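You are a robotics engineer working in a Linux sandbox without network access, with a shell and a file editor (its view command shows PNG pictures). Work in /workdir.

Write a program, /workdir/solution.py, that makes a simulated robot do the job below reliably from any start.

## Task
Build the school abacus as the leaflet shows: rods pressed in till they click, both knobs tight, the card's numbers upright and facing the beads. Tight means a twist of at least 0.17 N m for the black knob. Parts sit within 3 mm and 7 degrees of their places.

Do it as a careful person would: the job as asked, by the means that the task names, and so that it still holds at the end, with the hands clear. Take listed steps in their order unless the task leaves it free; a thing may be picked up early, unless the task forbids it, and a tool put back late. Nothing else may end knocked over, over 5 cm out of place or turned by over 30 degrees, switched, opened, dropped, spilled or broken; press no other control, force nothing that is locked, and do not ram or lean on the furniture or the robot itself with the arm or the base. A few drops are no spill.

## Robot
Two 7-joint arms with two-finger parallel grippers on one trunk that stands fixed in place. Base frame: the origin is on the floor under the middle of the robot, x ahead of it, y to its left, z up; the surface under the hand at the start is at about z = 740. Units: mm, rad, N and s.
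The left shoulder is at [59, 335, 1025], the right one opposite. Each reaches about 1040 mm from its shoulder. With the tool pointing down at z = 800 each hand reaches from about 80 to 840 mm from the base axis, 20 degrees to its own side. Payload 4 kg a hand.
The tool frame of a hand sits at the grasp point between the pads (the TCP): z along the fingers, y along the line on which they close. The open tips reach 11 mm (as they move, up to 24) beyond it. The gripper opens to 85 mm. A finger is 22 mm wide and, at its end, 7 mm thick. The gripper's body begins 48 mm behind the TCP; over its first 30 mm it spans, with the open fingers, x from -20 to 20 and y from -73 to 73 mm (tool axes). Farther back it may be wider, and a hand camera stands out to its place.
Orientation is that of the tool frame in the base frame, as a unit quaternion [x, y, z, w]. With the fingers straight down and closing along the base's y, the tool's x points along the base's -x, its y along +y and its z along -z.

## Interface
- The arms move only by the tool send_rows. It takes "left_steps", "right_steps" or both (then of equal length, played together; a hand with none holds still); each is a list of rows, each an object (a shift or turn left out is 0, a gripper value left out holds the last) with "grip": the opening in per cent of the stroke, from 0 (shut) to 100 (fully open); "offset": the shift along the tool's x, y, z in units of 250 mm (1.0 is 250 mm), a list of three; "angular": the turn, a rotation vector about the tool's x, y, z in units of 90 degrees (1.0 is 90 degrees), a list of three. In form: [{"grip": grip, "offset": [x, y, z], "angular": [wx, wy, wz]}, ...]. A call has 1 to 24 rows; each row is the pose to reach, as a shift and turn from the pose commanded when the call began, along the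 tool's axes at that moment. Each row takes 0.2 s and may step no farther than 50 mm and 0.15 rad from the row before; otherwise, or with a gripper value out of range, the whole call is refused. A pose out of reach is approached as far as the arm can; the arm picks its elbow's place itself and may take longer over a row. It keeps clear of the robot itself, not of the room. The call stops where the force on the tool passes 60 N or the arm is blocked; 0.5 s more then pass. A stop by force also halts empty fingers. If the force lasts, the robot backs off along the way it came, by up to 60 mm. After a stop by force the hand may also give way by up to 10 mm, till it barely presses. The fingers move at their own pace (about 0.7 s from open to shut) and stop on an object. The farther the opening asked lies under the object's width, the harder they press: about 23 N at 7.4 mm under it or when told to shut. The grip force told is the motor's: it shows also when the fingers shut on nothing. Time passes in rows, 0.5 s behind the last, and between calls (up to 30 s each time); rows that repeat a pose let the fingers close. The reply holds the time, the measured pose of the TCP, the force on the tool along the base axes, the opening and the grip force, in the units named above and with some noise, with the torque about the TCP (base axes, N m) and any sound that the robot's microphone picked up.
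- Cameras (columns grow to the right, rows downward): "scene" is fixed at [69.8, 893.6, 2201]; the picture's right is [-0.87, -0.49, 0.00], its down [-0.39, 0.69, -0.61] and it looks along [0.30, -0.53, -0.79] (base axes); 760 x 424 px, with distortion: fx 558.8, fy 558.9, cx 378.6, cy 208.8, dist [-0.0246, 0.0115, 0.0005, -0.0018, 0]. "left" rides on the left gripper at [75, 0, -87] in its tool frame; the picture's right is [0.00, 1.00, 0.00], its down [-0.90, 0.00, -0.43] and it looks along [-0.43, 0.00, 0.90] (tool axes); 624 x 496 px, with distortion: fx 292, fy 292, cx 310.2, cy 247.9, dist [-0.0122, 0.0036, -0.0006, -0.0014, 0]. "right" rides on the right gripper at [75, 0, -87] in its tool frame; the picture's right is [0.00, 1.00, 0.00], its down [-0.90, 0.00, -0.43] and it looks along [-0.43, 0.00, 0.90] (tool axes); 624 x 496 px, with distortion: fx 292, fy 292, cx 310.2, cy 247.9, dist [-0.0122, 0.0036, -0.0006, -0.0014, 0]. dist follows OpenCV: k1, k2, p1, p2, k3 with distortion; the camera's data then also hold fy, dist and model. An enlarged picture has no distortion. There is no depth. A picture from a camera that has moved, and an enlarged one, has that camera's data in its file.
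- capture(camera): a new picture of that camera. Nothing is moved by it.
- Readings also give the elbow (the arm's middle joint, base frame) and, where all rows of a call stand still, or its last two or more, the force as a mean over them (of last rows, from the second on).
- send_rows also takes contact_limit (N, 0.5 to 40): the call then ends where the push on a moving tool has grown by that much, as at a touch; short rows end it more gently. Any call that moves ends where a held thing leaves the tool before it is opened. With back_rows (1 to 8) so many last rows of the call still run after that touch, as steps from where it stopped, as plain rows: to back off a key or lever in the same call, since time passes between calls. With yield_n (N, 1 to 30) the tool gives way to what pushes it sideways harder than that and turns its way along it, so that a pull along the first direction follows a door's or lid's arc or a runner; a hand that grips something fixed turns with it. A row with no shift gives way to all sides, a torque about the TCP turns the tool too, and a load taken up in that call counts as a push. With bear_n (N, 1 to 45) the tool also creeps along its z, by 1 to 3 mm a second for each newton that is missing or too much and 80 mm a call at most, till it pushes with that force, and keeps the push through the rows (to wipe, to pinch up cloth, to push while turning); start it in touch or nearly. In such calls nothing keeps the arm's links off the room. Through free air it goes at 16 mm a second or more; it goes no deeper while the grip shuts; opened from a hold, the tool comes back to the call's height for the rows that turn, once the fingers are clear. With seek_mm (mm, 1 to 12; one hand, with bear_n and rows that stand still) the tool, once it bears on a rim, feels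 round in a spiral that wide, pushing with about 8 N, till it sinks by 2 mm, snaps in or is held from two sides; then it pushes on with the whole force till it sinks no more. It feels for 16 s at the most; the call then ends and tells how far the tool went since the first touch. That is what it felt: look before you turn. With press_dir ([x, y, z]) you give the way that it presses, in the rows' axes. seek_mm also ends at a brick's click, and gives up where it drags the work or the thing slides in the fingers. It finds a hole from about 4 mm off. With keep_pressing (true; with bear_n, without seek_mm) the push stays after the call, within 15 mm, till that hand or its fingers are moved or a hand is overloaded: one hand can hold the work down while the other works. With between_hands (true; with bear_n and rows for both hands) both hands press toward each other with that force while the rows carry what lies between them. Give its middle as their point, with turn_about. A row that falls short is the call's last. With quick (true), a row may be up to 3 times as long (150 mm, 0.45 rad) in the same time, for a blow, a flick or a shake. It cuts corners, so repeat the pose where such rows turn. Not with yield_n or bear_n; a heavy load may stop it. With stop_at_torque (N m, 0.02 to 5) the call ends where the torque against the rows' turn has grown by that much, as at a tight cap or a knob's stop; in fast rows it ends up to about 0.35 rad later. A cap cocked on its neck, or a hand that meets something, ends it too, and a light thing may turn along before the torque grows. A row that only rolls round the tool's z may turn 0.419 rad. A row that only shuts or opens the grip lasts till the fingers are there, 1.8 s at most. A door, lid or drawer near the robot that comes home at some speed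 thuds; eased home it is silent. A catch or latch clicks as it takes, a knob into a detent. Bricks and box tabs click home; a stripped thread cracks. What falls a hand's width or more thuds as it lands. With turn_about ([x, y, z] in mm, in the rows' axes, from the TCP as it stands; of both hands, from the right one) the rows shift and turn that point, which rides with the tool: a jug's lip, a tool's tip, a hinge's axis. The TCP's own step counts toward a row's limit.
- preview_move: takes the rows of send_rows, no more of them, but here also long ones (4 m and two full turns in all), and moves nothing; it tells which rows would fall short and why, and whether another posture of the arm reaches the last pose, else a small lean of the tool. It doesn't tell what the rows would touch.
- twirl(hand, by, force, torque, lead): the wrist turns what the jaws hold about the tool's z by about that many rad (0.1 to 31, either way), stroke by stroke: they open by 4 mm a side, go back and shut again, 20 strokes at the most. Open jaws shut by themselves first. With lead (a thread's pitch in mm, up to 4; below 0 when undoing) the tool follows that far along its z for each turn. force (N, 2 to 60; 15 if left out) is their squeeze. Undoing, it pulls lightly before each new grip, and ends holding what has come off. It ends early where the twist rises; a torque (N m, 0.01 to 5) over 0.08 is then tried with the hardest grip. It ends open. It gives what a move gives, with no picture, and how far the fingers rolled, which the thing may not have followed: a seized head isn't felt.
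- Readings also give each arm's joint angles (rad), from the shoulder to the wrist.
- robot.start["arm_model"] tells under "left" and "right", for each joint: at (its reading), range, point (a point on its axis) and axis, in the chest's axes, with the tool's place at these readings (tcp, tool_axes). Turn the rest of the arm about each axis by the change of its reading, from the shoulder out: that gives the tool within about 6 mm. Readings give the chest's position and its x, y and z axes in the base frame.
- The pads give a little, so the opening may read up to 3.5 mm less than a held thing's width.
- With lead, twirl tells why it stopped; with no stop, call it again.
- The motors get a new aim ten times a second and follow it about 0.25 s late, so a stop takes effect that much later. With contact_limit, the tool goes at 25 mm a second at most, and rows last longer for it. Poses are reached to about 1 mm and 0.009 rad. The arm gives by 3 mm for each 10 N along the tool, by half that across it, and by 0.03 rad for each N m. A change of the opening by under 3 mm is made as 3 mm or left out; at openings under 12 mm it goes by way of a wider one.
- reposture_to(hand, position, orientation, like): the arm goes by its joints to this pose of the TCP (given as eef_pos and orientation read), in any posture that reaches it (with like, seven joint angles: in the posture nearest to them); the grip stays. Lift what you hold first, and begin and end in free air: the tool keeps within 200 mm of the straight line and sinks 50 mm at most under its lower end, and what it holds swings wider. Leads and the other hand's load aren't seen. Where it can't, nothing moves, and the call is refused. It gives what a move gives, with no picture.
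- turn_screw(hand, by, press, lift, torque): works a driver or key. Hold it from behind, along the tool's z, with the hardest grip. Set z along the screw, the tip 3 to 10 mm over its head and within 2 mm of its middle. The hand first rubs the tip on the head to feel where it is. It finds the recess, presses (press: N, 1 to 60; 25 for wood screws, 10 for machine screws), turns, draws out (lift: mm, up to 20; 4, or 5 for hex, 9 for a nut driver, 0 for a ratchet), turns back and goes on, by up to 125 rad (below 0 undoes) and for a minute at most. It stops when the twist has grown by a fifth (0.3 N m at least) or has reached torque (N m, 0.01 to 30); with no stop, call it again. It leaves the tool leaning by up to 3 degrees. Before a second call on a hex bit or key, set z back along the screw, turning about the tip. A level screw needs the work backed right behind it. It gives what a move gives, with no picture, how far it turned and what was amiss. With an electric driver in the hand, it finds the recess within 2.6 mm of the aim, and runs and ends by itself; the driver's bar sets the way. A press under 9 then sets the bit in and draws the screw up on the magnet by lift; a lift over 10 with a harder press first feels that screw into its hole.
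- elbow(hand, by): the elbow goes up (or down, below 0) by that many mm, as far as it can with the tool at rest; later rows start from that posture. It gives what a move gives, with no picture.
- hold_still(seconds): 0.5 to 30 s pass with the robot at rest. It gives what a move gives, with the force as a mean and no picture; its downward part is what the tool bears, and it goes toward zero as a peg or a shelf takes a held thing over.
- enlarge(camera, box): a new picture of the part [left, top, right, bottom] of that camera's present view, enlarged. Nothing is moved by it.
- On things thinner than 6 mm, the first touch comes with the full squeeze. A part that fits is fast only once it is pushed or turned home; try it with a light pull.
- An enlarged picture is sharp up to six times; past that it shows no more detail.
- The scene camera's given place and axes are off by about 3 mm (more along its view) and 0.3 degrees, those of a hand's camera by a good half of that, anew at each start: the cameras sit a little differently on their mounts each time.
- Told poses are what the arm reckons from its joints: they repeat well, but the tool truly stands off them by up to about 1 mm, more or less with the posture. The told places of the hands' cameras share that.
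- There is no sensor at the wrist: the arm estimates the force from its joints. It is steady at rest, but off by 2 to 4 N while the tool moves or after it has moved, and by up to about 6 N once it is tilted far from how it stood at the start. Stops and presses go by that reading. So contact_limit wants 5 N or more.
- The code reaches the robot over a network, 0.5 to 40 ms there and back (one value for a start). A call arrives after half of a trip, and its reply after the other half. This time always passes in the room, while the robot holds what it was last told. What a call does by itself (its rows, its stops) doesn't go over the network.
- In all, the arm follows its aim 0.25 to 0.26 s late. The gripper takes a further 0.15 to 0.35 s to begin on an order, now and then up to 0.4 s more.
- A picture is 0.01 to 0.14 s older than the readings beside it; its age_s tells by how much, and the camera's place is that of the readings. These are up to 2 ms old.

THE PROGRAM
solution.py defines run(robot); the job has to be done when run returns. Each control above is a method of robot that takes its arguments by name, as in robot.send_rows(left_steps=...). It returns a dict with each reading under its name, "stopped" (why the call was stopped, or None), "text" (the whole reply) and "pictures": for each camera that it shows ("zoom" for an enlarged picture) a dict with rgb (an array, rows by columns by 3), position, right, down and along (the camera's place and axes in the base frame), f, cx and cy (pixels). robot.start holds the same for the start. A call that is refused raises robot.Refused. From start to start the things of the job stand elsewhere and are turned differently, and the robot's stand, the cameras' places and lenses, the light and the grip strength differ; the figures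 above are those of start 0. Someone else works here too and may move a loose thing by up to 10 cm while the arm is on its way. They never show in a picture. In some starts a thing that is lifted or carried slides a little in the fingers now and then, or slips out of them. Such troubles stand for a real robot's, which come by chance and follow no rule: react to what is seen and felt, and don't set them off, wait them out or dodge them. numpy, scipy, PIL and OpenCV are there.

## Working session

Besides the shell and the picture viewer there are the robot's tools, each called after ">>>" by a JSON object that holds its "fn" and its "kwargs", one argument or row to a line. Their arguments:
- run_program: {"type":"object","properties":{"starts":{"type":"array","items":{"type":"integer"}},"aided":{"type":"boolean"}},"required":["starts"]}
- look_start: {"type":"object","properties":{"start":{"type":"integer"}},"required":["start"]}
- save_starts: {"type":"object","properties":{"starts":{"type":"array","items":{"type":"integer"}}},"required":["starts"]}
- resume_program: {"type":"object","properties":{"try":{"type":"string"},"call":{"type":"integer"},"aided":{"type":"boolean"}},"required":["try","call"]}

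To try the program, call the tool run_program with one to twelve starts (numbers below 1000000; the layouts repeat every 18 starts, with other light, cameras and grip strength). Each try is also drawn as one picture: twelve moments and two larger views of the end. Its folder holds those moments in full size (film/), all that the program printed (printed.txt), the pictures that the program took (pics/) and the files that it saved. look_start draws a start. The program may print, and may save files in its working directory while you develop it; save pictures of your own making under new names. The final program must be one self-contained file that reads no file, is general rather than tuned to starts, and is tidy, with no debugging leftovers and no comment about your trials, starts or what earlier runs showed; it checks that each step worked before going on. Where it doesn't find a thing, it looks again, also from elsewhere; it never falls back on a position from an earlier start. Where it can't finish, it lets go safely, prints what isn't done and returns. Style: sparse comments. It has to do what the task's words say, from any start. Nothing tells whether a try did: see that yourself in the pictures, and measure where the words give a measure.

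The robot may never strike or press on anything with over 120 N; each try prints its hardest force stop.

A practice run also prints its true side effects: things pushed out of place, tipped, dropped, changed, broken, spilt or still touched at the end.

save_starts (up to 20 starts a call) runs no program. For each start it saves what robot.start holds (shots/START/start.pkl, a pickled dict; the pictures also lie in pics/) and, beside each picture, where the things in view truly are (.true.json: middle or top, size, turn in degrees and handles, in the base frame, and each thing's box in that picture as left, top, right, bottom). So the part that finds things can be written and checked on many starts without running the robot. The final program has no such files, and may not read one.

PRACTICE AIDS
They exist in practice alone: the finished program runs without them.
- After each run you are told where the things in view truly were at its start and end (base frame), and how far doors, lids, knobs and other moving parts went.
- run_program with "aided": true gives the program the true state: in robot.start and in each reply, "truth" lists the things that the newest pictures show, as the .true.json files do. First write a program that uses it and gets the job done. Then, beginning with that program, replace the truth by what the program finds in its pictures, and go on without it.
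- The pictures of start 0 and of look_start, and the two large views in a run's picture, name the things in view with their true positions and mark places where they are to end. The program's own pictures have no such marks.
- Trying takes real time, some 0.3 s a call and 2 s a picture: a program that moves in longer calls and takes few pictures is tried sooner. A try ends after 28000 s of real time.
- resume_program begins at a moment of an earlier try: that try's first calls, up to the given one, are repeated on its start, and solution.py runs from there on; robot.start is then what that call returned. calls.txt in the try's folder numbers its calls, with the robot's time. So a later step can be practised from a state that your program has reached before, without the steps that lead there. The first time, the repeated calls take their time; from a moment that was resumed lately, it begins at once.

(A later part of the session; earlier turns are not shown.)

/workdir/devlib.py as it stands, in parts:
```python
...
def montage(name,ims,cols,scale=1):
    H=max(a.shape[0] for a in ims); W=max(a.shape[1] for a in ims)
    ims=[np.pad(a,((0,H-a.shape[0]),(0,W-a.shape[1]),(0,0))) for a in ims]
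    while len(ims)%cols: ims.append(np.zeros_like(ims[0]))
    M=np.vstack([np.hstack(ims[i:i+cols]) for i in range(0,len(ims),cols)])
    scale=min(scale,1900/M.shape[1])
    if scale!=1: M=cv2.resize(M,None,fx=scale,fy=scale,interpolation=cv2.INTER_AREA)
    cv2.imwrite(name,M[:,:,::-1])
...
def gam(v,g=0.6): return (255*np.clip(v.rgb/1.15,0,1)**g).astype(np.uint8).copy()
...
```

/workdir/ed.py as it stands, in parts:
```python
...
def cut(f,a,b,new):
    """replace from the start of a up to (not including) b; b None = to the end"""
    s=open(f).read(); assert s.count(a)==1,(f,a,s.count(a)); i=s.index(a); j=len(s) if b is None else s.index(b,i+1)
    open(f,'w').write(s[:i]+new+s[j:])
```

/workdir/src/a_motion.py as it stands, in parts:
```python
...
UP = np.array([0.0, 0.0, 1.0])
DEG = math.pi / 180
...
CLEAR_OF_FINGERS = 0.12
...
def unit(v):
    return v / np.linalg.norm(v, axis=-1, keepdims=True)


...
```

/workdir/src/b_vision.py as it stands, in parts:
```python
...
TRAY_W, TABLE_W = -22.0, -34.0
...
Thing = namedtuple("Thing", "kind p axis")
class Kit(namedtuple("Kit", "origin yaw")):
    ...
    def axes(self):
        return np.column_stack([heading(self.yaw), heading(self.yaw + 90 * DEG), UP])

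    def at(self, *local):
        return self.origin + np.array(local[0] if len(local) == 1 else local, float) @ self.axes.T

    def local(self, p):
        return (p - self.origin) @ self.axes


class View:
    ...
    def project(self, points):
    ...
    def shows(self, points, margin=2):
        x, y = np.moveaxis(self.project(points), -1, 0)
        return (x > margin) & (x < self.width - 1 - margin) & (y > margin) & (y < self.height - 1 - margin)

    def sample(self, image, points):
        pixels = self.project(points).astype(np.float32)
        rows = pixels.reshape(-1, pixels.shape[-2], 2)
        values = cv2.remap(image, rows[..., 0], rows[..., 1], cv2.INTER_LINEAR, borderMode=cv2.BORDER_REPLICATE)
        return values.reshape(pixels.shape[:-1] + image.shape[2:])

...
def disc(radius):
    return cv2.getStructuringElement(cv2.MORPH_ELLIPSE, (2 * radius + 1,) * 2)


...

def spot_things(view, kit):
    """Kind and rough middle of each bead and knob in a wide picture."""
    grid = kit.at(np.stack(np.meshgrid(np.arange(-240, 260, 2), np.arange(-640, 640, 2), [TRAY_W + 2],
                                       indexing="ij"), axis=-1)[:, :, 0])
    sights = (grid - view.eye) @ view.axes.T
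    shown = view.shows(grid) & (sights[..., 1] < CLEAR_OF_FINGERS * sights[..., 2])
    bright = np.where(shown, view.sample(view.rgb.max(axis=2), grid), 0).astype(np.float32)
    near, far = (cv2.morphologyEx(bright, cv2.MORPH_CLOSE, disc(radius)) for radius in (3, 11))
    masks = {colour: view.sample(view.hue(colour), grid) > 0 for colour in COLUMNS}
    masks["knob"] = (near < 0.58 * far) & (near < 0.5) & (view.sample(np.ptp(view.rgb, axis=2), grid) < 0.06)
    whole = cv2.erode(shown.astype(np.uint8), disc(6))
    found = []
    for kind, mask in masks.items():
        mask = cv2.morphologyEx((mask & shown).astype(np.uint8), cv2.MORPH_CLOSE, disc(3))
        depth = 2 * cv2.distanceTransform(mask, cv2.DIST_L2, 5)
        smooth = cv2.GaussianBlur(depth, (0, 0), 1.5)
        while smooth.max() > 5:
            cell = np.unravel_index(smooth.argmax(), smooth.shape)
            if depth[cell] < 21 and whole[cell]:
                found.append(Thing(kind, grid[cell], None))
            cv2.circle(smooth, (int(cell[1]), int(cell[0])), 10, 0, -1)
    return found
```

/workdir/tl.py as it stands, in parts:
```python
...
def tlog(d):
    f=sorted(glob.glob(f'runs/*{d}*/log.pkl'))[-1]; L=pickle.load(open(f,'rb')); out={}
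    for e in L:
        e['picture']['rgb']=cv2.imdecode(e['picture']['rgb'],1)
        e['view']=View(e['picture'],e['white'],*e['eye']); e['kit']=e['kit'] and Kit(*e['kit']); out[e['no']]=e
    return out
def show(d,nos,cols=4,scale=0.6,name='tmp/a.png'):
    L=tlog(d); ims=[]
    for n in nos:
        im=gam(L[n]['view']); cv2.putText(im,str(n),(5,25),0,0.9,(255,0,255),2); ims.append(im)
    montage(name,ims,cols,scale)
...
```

View /workdir/runs/020_start41/film.png

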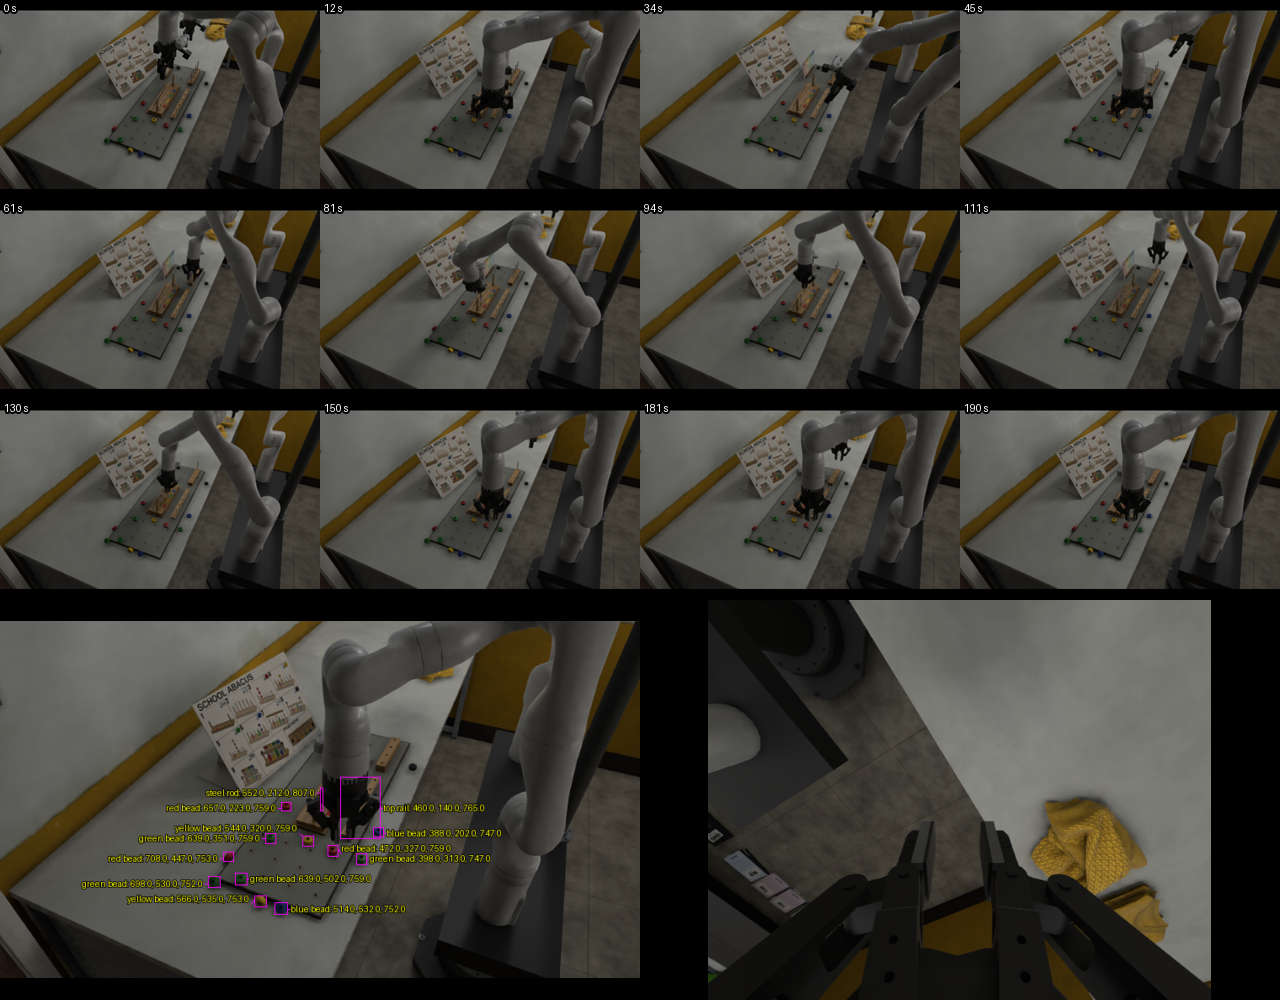

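```bash
cd /workdir; cat exp_slip.py; cat tl.py; cat ed.py; cat devlib.py; for s in 18 19 21 23; do echo == $s; cat runs/018_start$s/printed.txt | tail -30 | cut -c1-200; done
```

```text
def run(robot):
    J=Job(robot); J.look_for_kit(); arm=J.right; J.calibrate(arm); kit=J.kit
    def truth(name,near):
        for cam in (arm.side,'scene'):
            r=robot.capture(camera=cam); v=View(r['pictures'][cam],arm.white,arm.eye_turn,arm.eye_shift)
            T=[t for t in r['truth'] if name in t['name']]
            if T and (name!='rod' or len(T)==3 or cam=='scene' or min(np.linalg.norm(near-t['centre']) for t in T)<40): return T
        return []
    def cycle(name,src,depth,gap,width,outline,mid):
        _,g,_,_=J.plan_carry(src,Kit(kit.at(-60,-200,200),kit.yaw),depth,gap,0)
        g=g._replace(arm=arm,pose=holding(src.origin,90*DEG,0.0,g.hold))
        J.travel(arm,shifted(g.pose,40*UP),gap=gap); J.take(g,width,outline,34)
        off=mid-arm.aim.p+34*UP; out=[]
        try:
            for goal in (Pose(kit.at(-60,-60,220),90*DEG,0.0),shifted(g.pose,70*UP)):
                J.carry(goal); T=truth(name,arm.p+off)
                t=min(T,key=lambda t:np.linalg.norm(arm.p+off-t['centre'])) if T else None
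                out.append(t and (np.round(t['centre']-arm.p-off).astype(int).tolist(),t['tilt']))
                if t and np.linalg.norm(t['centre']-arm.p-off)>4: _w('SLID',name,out)
        except Trouble:
            robot.hold_still(seconds=2); T=truth(name,np.zeros(3))
            _w('DROP',name,out,_loc(arm.p),[(_loc(t['centre']),t['tilt'],t['yaw']) for t in T])
            J.held=None; arm.grip(40)
            for t in T:
                if t['tilt']>20 or name!='rod':
                    poses=[]; p=np.array(t['centre'])
                    if p[2]>700:
                        for k in range(2): J.look_at(arm,p+55*circle(8),unlike=poses); poses.append(arm.aim)
            return False
        _w('OK',name,out)
        s=-out[-1][0][2] if out[-1] else 0
        J.held=(J.held[0]._replace(pose=shifted(J.held[0].pose,max(s-1,0)*UP)),J.held[1]); J.let_go(); arm.rise(40)
        return True
    H=Kit(kit.at(HOLDER),kit.yaw); holes=list(HOLDER_HOLES[1:])
    def rod(k):
        if not holes: return
        h=holes[k%len(holes)]
        if not cycle('rod',Kit(H.at(0.7,h,52),H.yaw),8,24,6,H.at(box_points((-4,4),(h-4,h+4),(-56,66),8)),H.at(0.7,h,20)): holes.remove(h)
    alive={'card':True,'rail':True}
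    def card():
        if not alive['card']: return
        c=Kit(kit.at(92,-270,90.7),kit.yaw); J.card='at rest'
        take=J.take
        def tk(*a): take(*a); J.card='in hand'
        J.take=tk
        try: alive['card']=cycle('card',Kit(c.at(-2.5,0,-10),c.yaw),12,26,3,c.at(box_points((-5,0),(-95,95),(-132.7,12.3),8)),kit.at(89.5,-270,40.5))
        finally: J.take=take; J.card='at rest'
    def rail():
        if not alive['rail']: return
        r=Kit(kit.at(RAIL_REST),kit.yaw)
        alive['rail']=cycle('rail',Kit(r.at(0,0,-5),r.yaw),17,40,22,r.at(box_points((-11,11),(-132,132),(-20,0),8)),r.at(0,0,-5))
    for k in range(3):
        for f in (lambda:rod(2*k),card,rail,lambda:rod(2*k+1)):
            try: f()
            except Trouble as e: _w('TROUBLE',e); J.held=None; arm.grip(40); arm.rise(40)
from devlib import *
def tlog(d):
    f=sorted(glob.glob(f'runs/*{d}*/log.pkl'))[-1]; L=pickle.load(open(f,'rb')); out={}
    for e in L:
        e['picture']['rgb']=cv2.imdecode(e['picture']['rgb'],1)
        e['view']=View(e['picture'],e['white'],*e['eye']); e['kit']=e['kit'] and Kit(*e['kit']); out[e['no']]=e
    return out
def show(d,nos,cols=4,scale=0.6,name='tmp/a.png'):
    L=tlog(d); ims=[]
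    for n in nos:
        im=gam(L[n]['view']); cv2.putText(im,str(n),(5,25),0,0.9,(255,0,255),2); ims.append(im)
    montage(name,ims,cols,scale)
if __name__=='__main__': show(sys.argv[1],eval(sys.argv[2]),*map(eval,sys.argv[3:]))
def sub(f,a,b,n=1):
    s=open(f).read(); assert s.count(a)==n,(f,a,s.count(a))
    open(f,'w').write(s.replace(a,b))
def cut(f,a,b,new):
    """replace from the start of a up to (not including) b; b None = to the end"""
    s=open(f).read(); assert s.count(a)==1,(f,a,s.count(a)); i=s.index(a); j=len(s) if b is None else s.index(b,i+1)
    open(f,'w').write(s[:i]+new+s[j:])
import glob, json, pickle, sys, os
for _f in sorted(glob.glob('/workdir/src/*.py')): exec(compile(open(_f).read(),_f,'exec'),globals())
np.set_printoptions(precision=2,suppress=True,linewidth=200)
def pic(f):
    f=f[:-4] if f.endswith('.png') else f
    d=json.load(open(f+'.json')); d['rgb']=cv2.imread(f+'.png')[:,:,::-1].copy(); return d
def truth(i): return json.load(open(f'/workdir/shots/{i%18}/pics/000_scene.true.json'))['things']
def true_kit(i):
    rail=np.array([x for x in truth(i) if x['name']=='top rail'][0]['centre'])
    return Kit(vec(rail[0]+92,rail[1],774),0)
def u8(view,g=170): return np.clip(view.rgb*g,0,255).astype(np.uint8)
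def montage(name,ims,cols,scale=1):
    H=max(a.shape[0] for a in ims); W=max(a.shape[1] for a in ims)
    ims=[np.pad(a,((0,H-a.shape[0]),(0,W-a.shape[1]),(0,0))) for a in ims]
    while len(ims)%cols: ims.append(np.zeros_like(ims[0]))
    M=np.vstack([np.hstack(ims[i:i+cols]) for i in range(0,len(ims),cols)])
    scale=min(scale,1900/M.shape[1])
    if scale!=1: M=cv2.resize(M,None,fx=scale,fy=scale,interpolation=cv2.INTER_AREA)
    cv2.imwrite(name,M[:,:,::-1])
def load_log(d):
    log=pickle.load(open(d+'/log.pkl','rb'))
    eyes={e['side']:e for e in log if e['tag']=='eye'}
    out=[]
    for e in log:
        if 'picture' in e:
            e['picture']['rgb']=cv2.imdecode(e['picture']['rgb'],1)
            E=eyes[e['side']]; e['view']=View(e['picture'],E['white'],E['turn'],E['shift']); e['kit']=Kit(*E['kit']); e['eye']=E
            out.append(e)
    return out
def gam(v,g=0.6): return (255*np.clip(v.rgb/1.15,0,1)**g).astype(np.uint8).copy()
def grouped(log):
    G={}
    for e in log:
        if isinstance(e['tag'],tuple): G.setdefault((e['tag'][0],tuple(e['tag'][1])),[]).append(e)
    return G
== 18
real 413 sim 272.8 calls 152
== 19
real 460 sim 275.0 calls 153
== 21
real 490 sim 279.1 calls 152
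== 23
real 51 sim 41.7 calls 19
Traceback (most recent call last):
  File "solution.py", line 1467, in run
    try: _run(_Robot(robot))
         ~~~~^^^^^^^^^^^^^^^
  File "solution.py", line 1352, in run
    above=holding(kit.at(SLOT_U,0,99.7+12),kit.yaw+90*DEG,0.0,hold); J.carry(above)
                                                                     ~~~~~~~^^^^^^^
  File "solution.py", line 1446, in g
    try: r=f(s,*a,**k)
           ~^^^^^^^^^^
  File "solution.py", line 1070, in carry
    self.travel(grasp.arm, goal, load=load, pace=35.0)
    ~~~~~~~~~~~^^^^^^^^^^^^^^^^^^^^^^^^^^^^^^^^^^^^^^^
  File "solution.py", line 722, in travel
    self.route(arm, goal, **options)
    ~~~~~~~~~~^^^^^^^^^^^^^^^^^^^^^^
  File "solution.py", line 752, in route
    raise Trouble("the arm was stopped on its way")
<run_path>.Trouble: the arm was stopped on its way
```

```bash
cd /workdir; for d in runs/*; do f=$d/trace.txt; [ -f $f ] || continue; n=$(grep -c " carry " $f); echo "$d carries=$n  $(grep -E 'left the tool|SLID|DROP' $f | sed 's/  */ /g' | cut -c1-150 | tr '\n' ';')"; done
```

```text
runs/016_start18 carries=6  
runs/016_start19 carries=20  
runs/016_start21 carries=8  
runs/016_start23 carries=6   61 120 ! send_rows left joints allow a turn about the tool's z of: [2.618, -4.363] | stopped in row 5 (left hand): the held thing left the tool; the ; 141 241 ! send_rows right joints allow a turn about the tool's z of: [4.189, -2.618] | stopped in row 2 (right hand): the held thing left the tool; t;
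runs/017_start23 carries=20  
runs/017_start24 carries=24  
runs/017_start25 carries=24  
runs/017_start26 carries=24  
runs/017_start27 carries=20  
runs/017_start28 carries=24  
runs/017_start30 carries=20   30 51 SLID card [([0, 1, -6], 1)]; 32 54 SLID card [([0, 1, -6], 1), ([1, 1, -6], 1)];
runs/017_start33 carries=20   29 50 DROP card [] (88.3 -269.8 179.7) [('(89.1 -270.7 125.9)', 0, -90.0)];
runs/018_start18 carries=5  
runs/018_start19 carries=5  
runs/018_start21 carries=5  
runs/018_start23 carries=2  
runs/020_start32 carries=8  
runs/020_start36 carries=8  
runs/020_start41 carries=5   77 166 ! send_rows right joints allow a turn about the tool's z of: [4.538, -2.618] | heard: thud | stopped in row 11 (right hand): the held thing le;
runs/020_start46 carries=8  
```

```bash
cd /workdir; cat exp_card.py | tail -40; nproc; free -g
```

```text
        return T
    def rep(tag): _w('CARD',tag,[(_loc(t['centre']),t['tilt']) for t in truth('card')])
    card=Kit(kit.at(92,-270,90.7),kit.yaw)
    spots=card.at(box_points((-12,-10),(-100,100),(-18,18),300))
    card=J.search(arm,spots,lambda view:find_card(view,card),'card',near=170,tilt=25*DEG,sides=[-heading(card.yaw)])
    card=Kit(vec(*card.origin[:2],kit.origin[2]+90.7),kit.yaw)
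    lean=0.0 if kit.origin[0]<610 else 10*DEG*0
    hold=vec(0,0,0)
    g=Grasp(0,arm,holding(card.at(-3.5,0,-13),kit.yaw+90*DEG,0.0,hold),hold,20)
    J.travel(arm,shifted(g.pose,60*UP),gap=20); J.take(g,3,card.at(box_points((-5,0),(-95,95),(-112.7,12.3),8)),20); J.card='in hand'
    above=holding(kit.at(SLOT_U,0,99.7+12),kit.yaw+90*DEG,0.0,hold); J.carry(above)
    J.feel_in(arm,above.p[2]-12,14,spiral(1.2,3.0)); seat=arm.p.copy(); U=heading(kit.yaw)
    for k,(du,press) in enumerate([(0,0.8),(0,0),(1.2,0.5),(-1.2,0.5),(0,0.5),(2.0,0.5)]):
        if k:
            arm.move(Pose(vec(*above.p[:2],seat[2]),above.yaw,0.0),pace=10,gap=26); arm.grip(0)
        arm.rise(3); arm.move(Pose(vec(*(above.p+du*U)[:2],arm.aim.p[2]),above.yaw,0.0)); arm.lower(seat[2]-4); arm.rise(press) if press else None
        rep('held %s %s'%(du,press)); arm.grip(26); rep('open'); robot.hold_still(seconds=4); rep('4s'); robot.hold_still(seconds=12); rep('16s')
        arm.rise(8,pace=4)
    J.held=None; J.card='fitted'; arm.rise(50,pace=15)
    H=Kit(kit.at(HOLDER),kit.yaw)
    for k,h in enumerate(HOLDER_HOLES[::-1]):
        hold=vec(0,0,0); g=Grasp(0,arm,holding(H.at(0.7,h,34),kit.yaw+90*DEG,0.0,hold),hold,24)
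        try:
            J.travel(arm,shifted(g.pose,70*UP),gap=24); J.take(g,6,H.at(box_points((-4,4),(h-4,h+4),(-26,66),8)),34); J.spare_rods.remove(h)
            s=[0.85,0.6,0.4,0.2][k]; p=(1-s)*g.pose.p+s*kit.at(0,72-48*k,0); p[2]=kit.origin[2]+170
            J.carry(Pose(p,g.pose.yaw,0.0)); J.held=None; arm.move(shifted(arm.aim,vec(10,40,0)),pace=8,gap=24)
        except Trouble as e: _w('TROUBLE',e); J.held=None; arm.grip(24)
    robot.hold_still(seconds=3)
    for u,v in ((-160,-200),(60,-200),(-160,100),(60,100)):
        eye=kit.at(u,v,350); pose=holding(eye,kit.yaw+0.6*(v>0),25*DEG,arm.eye_at)
        try: J.travel(arm,pose); arm.look()
        except Trouble: pass
    r=robot.capture(camera='scene'); T=[t for t in r['truth'] if 'rod' in t['name']]+[t for e in _LOG[-4:] for t in e['truth'] if 'rod' in t['name']]
    T={tuple(t['centre']):t for t in T}.values()
    for t in T:
        _w('ROD',_loc(t['centre']),t); p=np.array(t['centre'],float); poses=[]
        if p[2]>700:
            try:
                for k in range(2): J.look_at(arm,p+55*circle(8),unlike=poses); poses.append(arm.aim)
            except Trouble: pass
2
               total        used        free      shared  buff/cache   available
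Mem:               3           0           3           0           0           3
Swap:              0           0           0
```

```bash
cd /workdir; for s in 18 19 21; do grep -E "ROD|TROUBLE" runs/018_start$s/trace.txt | cut -c1-260; done; python3 - <<'E'
from tl import *
for s in (18,19,21):
    L=tlog(f'018_start{s}'); print(s,[n for n in L if n>120])
L=tlog('018_start18'); show('018_start18',[n for n in L if n>128][:12],4,0.75)
E
```

```text
 140   259  ROD (20.1 37.9 41.0) {'name': 'steel rod', 'centre': [572.0, -22.0, 815.0], 'size': [6.0, 6.0, 92.0], 'yaw': -80.0, 'tilt': 29, 'foot_top_z': [773.0, 857.0]}
 144   264  ROD (-53.9 -21.1 1.0) {'name': 'steel rod', 'centre': [498.0, -81.0, 775.0], 'size': [6.0, 6.0, 92.0], 'yaw': 38.0, 'tilt': 93, 'foot_top_z': [769.0, 781.0]}
 148   268  ROD (-10.8 -176.1 -19.0) {'name': 'steel rod', 'centre': [541.0, -236.0, 755.0], 'size': [6.0, 6.0, 92.0], 'yaw': 117.0, 'tilt': 90, 'foot_top_z': [751.0, 759.0]}
 141   261  ROD (15.7 -9.2 2.9) {'name': 'steel rod', 'centre': [618.0, -70.0, 777.0], 'size': [6.0, 6.0, 92.0], 'yaw': -158.0, 'tilt': 90, 'foot_top_z': [773.0, 781.0]}
 145   267  ROD (-95.4 -60.0 -1.1) {'name': 'steel rod', 'centre': [507.0, -121.0, 773.0], 'size': [6.0, 6.0, 92.0], 'yaw': -122.0, 'tilt': 90, 'foot_top_z': [769.0, 777.0]}
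 149   271  ROD (-68.5 -127.1 -19.1) {'name': 'steel rod', 'centre': [534.0, -188.0, 755.0], 'size': [6.0, 6.0, 92.0], 'yaw': -164.0, 'tilt': 90, 'foot_top_z': [751.0, 759.0]}
 140   261  ROD (4.6 -17.3 2.7) {'name': 'steel rod', 'centre': [607.0, -28.0, 777.0], 'size': [6.0, 6.0, 92.0], 'yaw': -165.0, 'tilt': 90, 'foot_top_z': [773.0, 781.0]}
 144   268  ROD (-44.4 -64.3 1.7) {'name': 'steel rod', 'centre': [558.0, -75.0, 776.0], 'size': [6.0, 6.0, 92.0], 'yaw': 85.0, 'tilt': 86, 'foot_top_z': [769.0, 783.0]}
 148   272  ROD (-50.5 -122.2 -19.3) {'name': 'steel rod', 'centre': [552.0, -133.0, 755.0], 'size': [6.0, 6.0, 92.0], 'yaw': 4.0, 'tilt': 90, 'foot_top_z': [751.0, 759.0]}
18 [133, 135, 137, 139, 142, 144, 146, 148, 150, 152]
19 [134, 136, 138, 140, 143, 145, 147, 149, 151, 153]
21 [133, 135, 137, 139, 142, 144, 146, 148, 150, 152]
```

View /workdir/tmp/a.png

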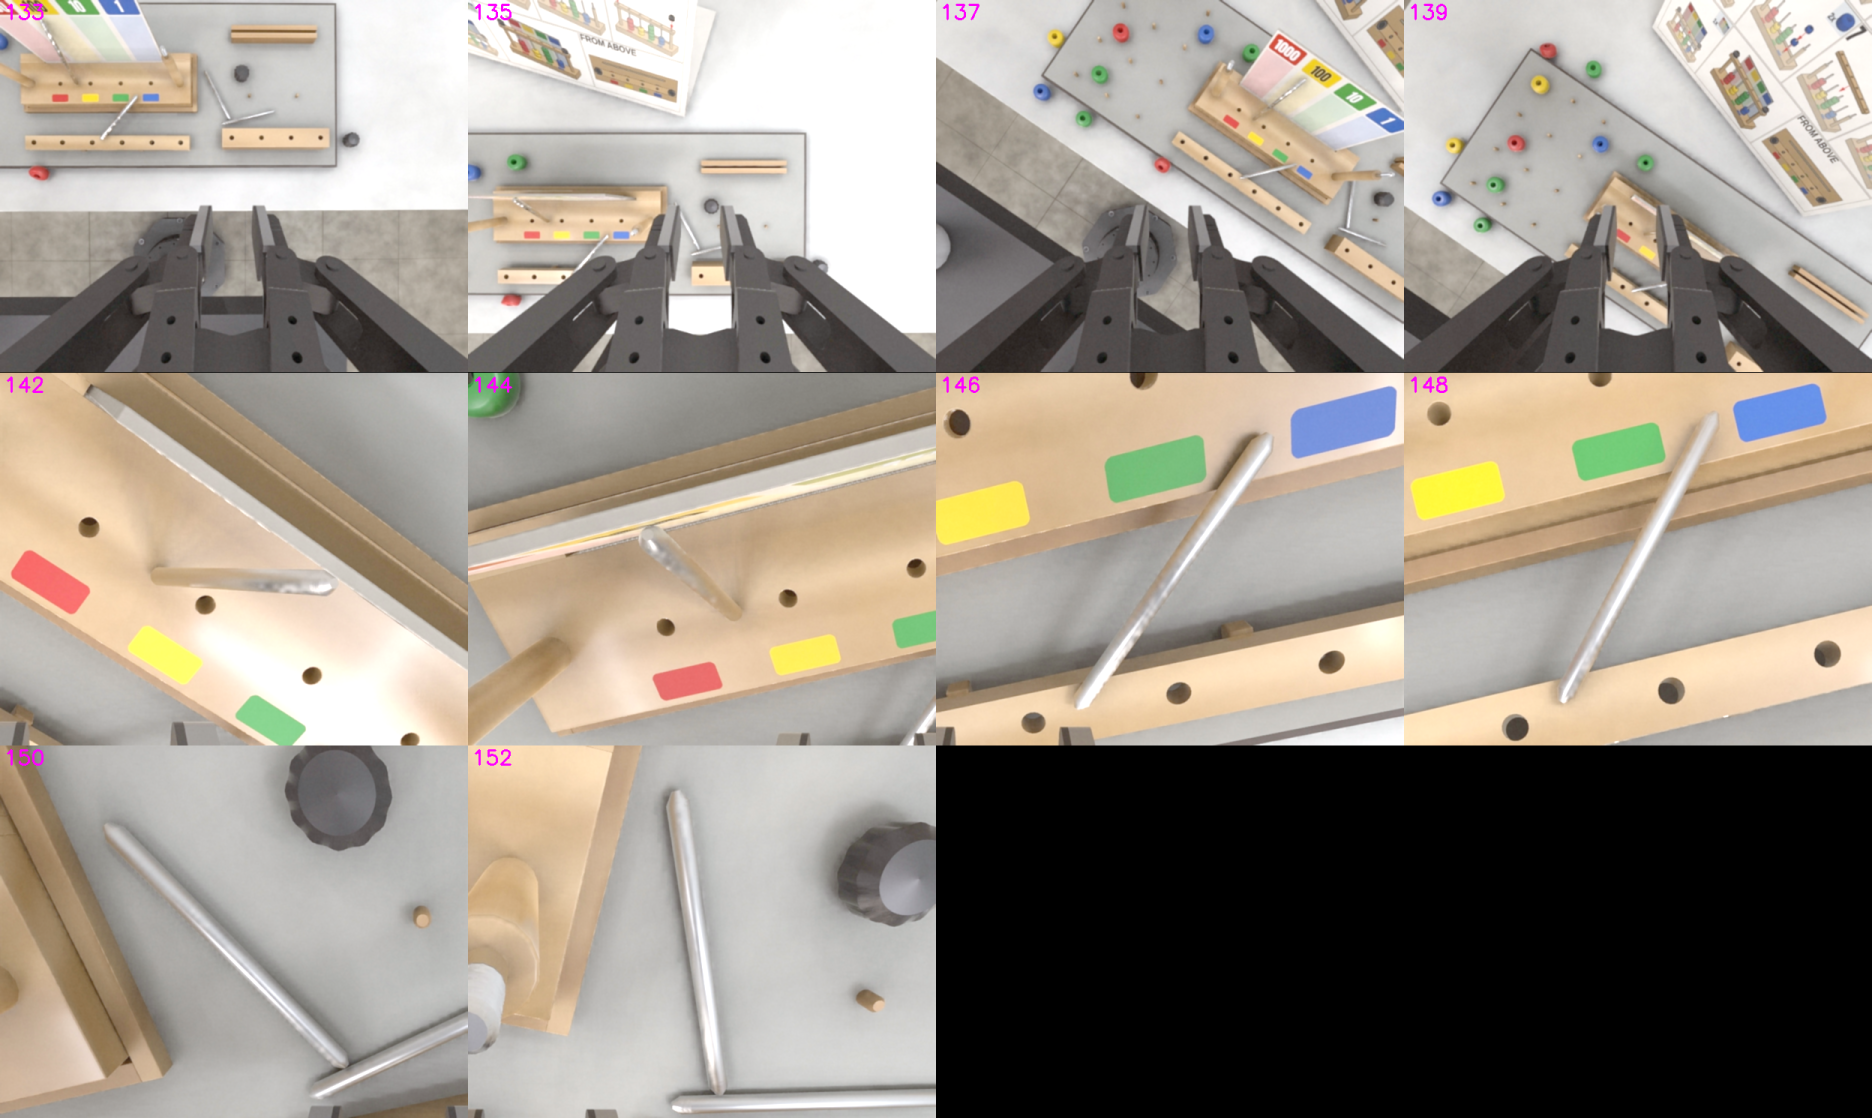

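```bash
cd /workdir; python3 - <<'E'
from tl import *
ims=[]
for s,nos in ((19,[134,143,147,151]),(21,[133,142,146,150])):
    L=tlog(f'018_start{s}')
    for n in nos: ims.append(gam(L[n]['view']))
montage('tmp/a.png',ims,4,0.75)
E
```

```text
(no output)
```

View /workdir/tmp/a.png

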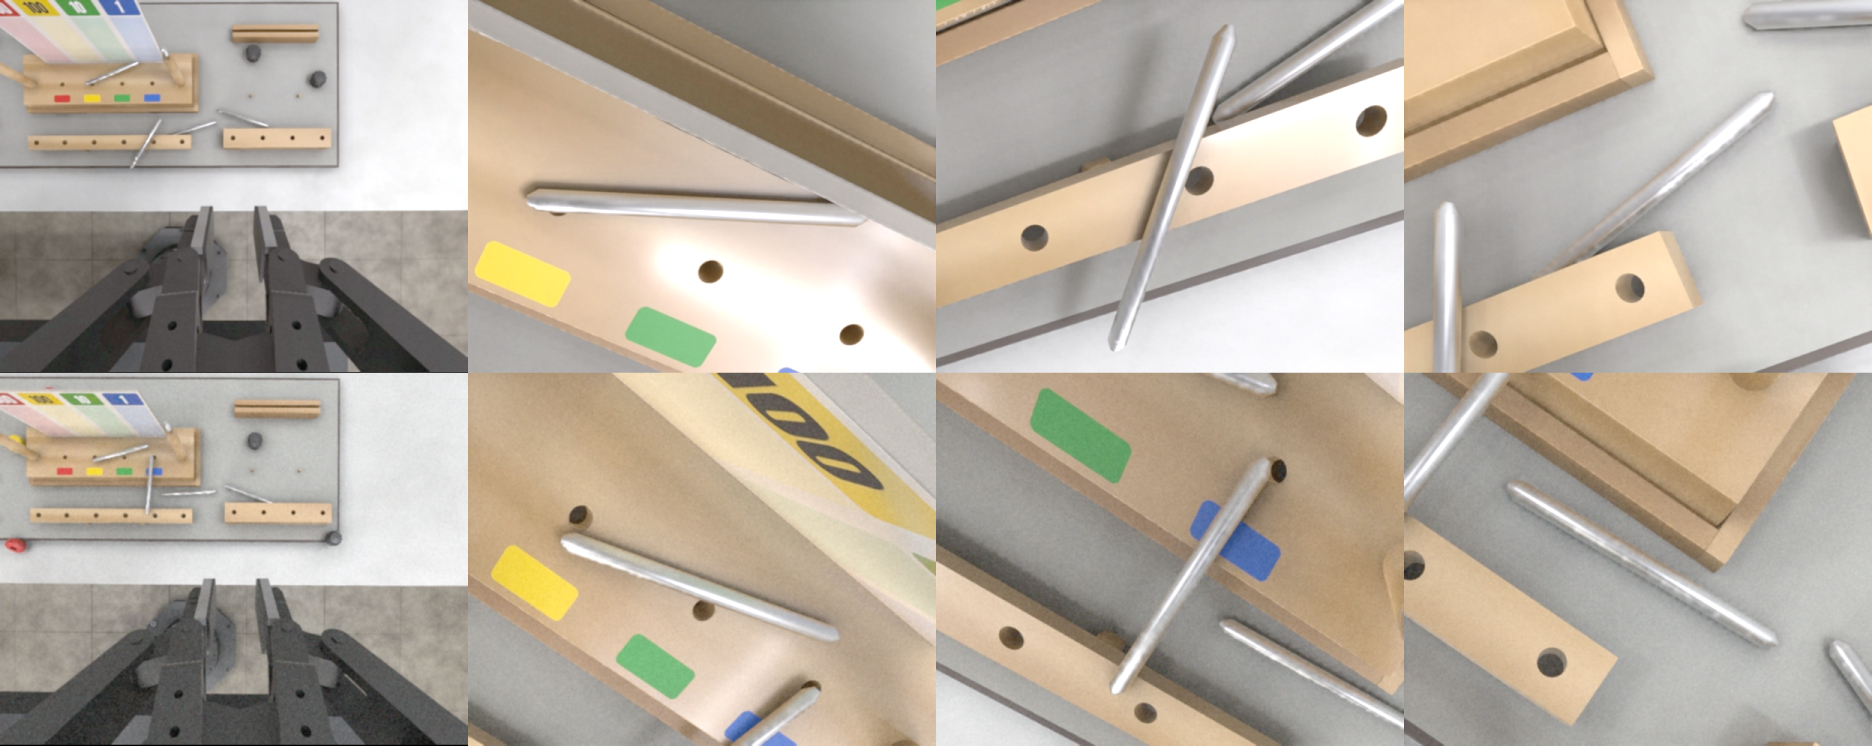

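```bash
cd /workdir; cat > src/b_vision4.py <<'E'


def shine(view, near):
    """The blue of a picture, in which steel stands out from wood, smoothed to suit things at that distance."""
    blur = 0.5 * view.f / np.linalg.norm(near - view.eye)
    return cv2.GaussianBlur(np.log(view.rgb[..., 2] + 0.1), (0, 0), blur)


def match_rod(view, image, p, axis):
    """For each guess of a rod's middle and axis: how well it lies on a bright ridge of its length."""
    stations = np.concatenate([np.linspace(-42, 42, 22), [-52, -49, -46, 46, 49, 52]])
    line, normal = p[:, None] + stations[:, None] * axis[:, None], unit(np.cross(axis, view.eye - p))[:, None]
    across = np.array([view.sample(image, line + way * normal) for way in (-4.2, -2.6, -1, 0, 1, 2.6, 4.2)])
    ridge = np.clip(across[2:5].max(axis=0) - np.maximum(across[1], across[5]), -0.05, 0.2)
    outline = np.clip(across[[0, 6]] - across[[1, 5]], -0.05, 0.15).mean(axis=0)
    tint = np.ptp(view.sample(view.rgb, line), axis=2) / (view.sample(view.grey, line) + 0.05)
    fit = (ridge + outline * (ridge > 0.02)) * np.clip(1.6 - 6 * tint, 0, 1) * view.shows(line)
    return fit[:, :22].mean(axis=1) - 0.3 * np.maximum(fit[:, 22:], 0).mean(axis=1)


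def fit_rod(views, near, spread):
    """The rod that fits the views best near a guess, and its score."""
    images, rng = [shine(view, near.p) for view in views], np.random.default_rng(0)
    frame = np.array([near.axis, unit(np.cross(UP, near.axis)), UP])
    best, spread = np.zeros((30, 5)), np.array(spread, float)
    for _ in range(12):
        x = np.concatenate([best, best.repeat(20, axis=0) + spread * rng.standard_normal((600, 5))])
        p, axis = near.p + x[:, :3] @ frame, unit(near.axis + x[:, 3:] @ frame[1:] / 46)
        score = np.mean([match_rod(*seen, p, axis) for seen in zip(views, images)], axis=0)
        order = np.argsort(-score)
        best, spread = x[order[:30]], 0.72 * spread
    return Thing("rod", p[order[0]], axis[order[0]]), float(score.max())


def spot_rods(view, kit):
    """Where a rod may lie in a wide picture, the likeliest place first."""
    grid, shown = top_view(view, kit, 1)
    image = view.sample(shine(view, kit.origin), grid)
    ridges = cv2.morphologyEx(image, cv2.MORPH_TOPHAT, disc(3)) > 0.15
    grey = view.sample(np.ptp(view.rgb, axis=2) / (view.grey + 0.05), grid) < 0.2
    lines = cv2.HoughLinesP((ridges & grey & shown).astype(np.uint8), 1, DEG, 25, minLineLength=35, maxLineGap=6)
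    found = []
    for x1, y1, x2, y2 in [] if lines is None else lines.reshape(-1, 4):
        a, b = grid[y1, x1], grid[y2, x2]
        if not any(np.linalg.norm(rod.p - (a + b) / 2) < 12 for rod, _ in found):
            found.append(fit_rod([view], Thing("rod", (a + b) / 2, unit(b - a)), (12, 1, 0, 1.5, 0)))
    return sorted(found, key=lambda fit: -fit[1])
E
python3 - <<'E'
from ed import *
cut('src/b_vision.py','def spot_things','    bright = np.where','''def top_view(view, kit, step):
    """A grid over the table, and which of its points show clear of the fingers."""
    grid = kit.at(np.stack(np.meshgrid(np.arange(-240, 260, step), np.arange(-640, 640, step), [TRAY_W + 2],
                                       indexing="ij"), axis=-1)[:, :, 0])
    sights = (grid - view.eye) @ view.axes.T
    return grid, view.shows(grid) & (sights[..., 1] < CLEAR_OF_FINGERS * sights[..., 2])


def spot_things(view, kit):
    """Kind and rough middle of each bead and knob in a wide picture."""
    grid, shown = top_view(view, kit, 2)
''')
E
cat > t_rod.py <<'E'
from tl import *
import time
def taxis(t):
    return t
ims=[]
for s in (18,19,21):
    L=tlog(f'018_start{s}'); nos=[n for n in L if n>128]
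    for n in nos[:4]:
        e=L[n]; v=e['view']; kit=e['kit']; t0=time.time(); F=spot_rods(v,kit)
        im=gam(v)
        for r,sc in F:
            if sc>0.03:
                a,b=v.project([r.p-46*r.axis,r.p+46*r.axis]).astype(int); cv2.line(im,tuple(map(int,a)),tuple(map(int,b)),(255,0,255),1); cv2.putText(im,'%d'%(sc*100),tuple(map(int,a)),0,0.5,(255,0,0),2)
        ims.append(im[:300]); print(s,n,len(F),'%.1fs'%(time.time()-t0),[(kit.local(r.p)[:2].round().tolist(),round(sc,2)) for r,sc in F[:6]])
montage('tmp/a.png',ims,3,1)
E
python3 t_rod.py
```

```text
18 133 12 6.8s [([-46.0, -228.0], 0.18), ([-46.0, -228.0], 0.18), ([-46.0, -228.0], 0.18), ([-49.0, -10.0], 0.16), ([-50.0, -9.0], 0.16), ([-50.0, -9.0], 0.16)]
18 135 1 1.2s [([38.0, 168.0], 0.04)]
18 137 12 6.4s [([159.0, 42.0], 0.17), ([159.0, -76.0], 0.17), ([158.0, -106.0], 0.16), ([159.0, -106.0], 0.16), ([-42.0, -35.0], 0.15), ([-42.0, -35.0], 0.15)]
18 139 0 0.8s []
19 134 7 4.3s [([28.0, 0.0], 0.18), ([-95.0, -51.0], 0.15), ([-95.0, -51.0], 0.15), ([-65.0, -133.0], 0.15), ([-65.0, -133.0], 0.15), ([-65.0, -133.0], 0.15)]
19 136 7 3.5s [([15.0, -3.0], 0.12), ([15.0, -3.0], 0.12), ([15.0, -3.0], 0.12), ([36.0, -5.0], 0.09), ([36.0, -5.0], 0.09), ([36.0, 158.0], 0.06)]
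19 138 11 5.0s [([158.0, -74.0], 0.19), ([158.0, 47.0], 0.18), ([158.0, -30.0], 0.17), ([158.0, -1.0], 0.17), ([28.0, -15.0], 0.16), ([-86.0, -72.0], 0.15)]
19 140 0 0.5s []
21 133 9 4.3s [([-50.0, -123.0], 0.16), ([-50.0, -223.0], 0.15), ([19.0, -12.0], 0.15), ([19.0, -12.0], 0.15), ([-27.0, -57.0], 0.14), ([-27.0, -57.0], 0.14)]
21 135 0 0.4s []
21 137 9 3.4s [([-49.0, -124.0], 0.15), ([20.0, -33.0], 0.14), ([-34.0, -77.0], 0.13), ([-34.0, -77.0], 0.13), ([-34.0, -77.0], 0.13), ([-34.0, -77.0], 0.13)]
21 139 0 0.4s []
```

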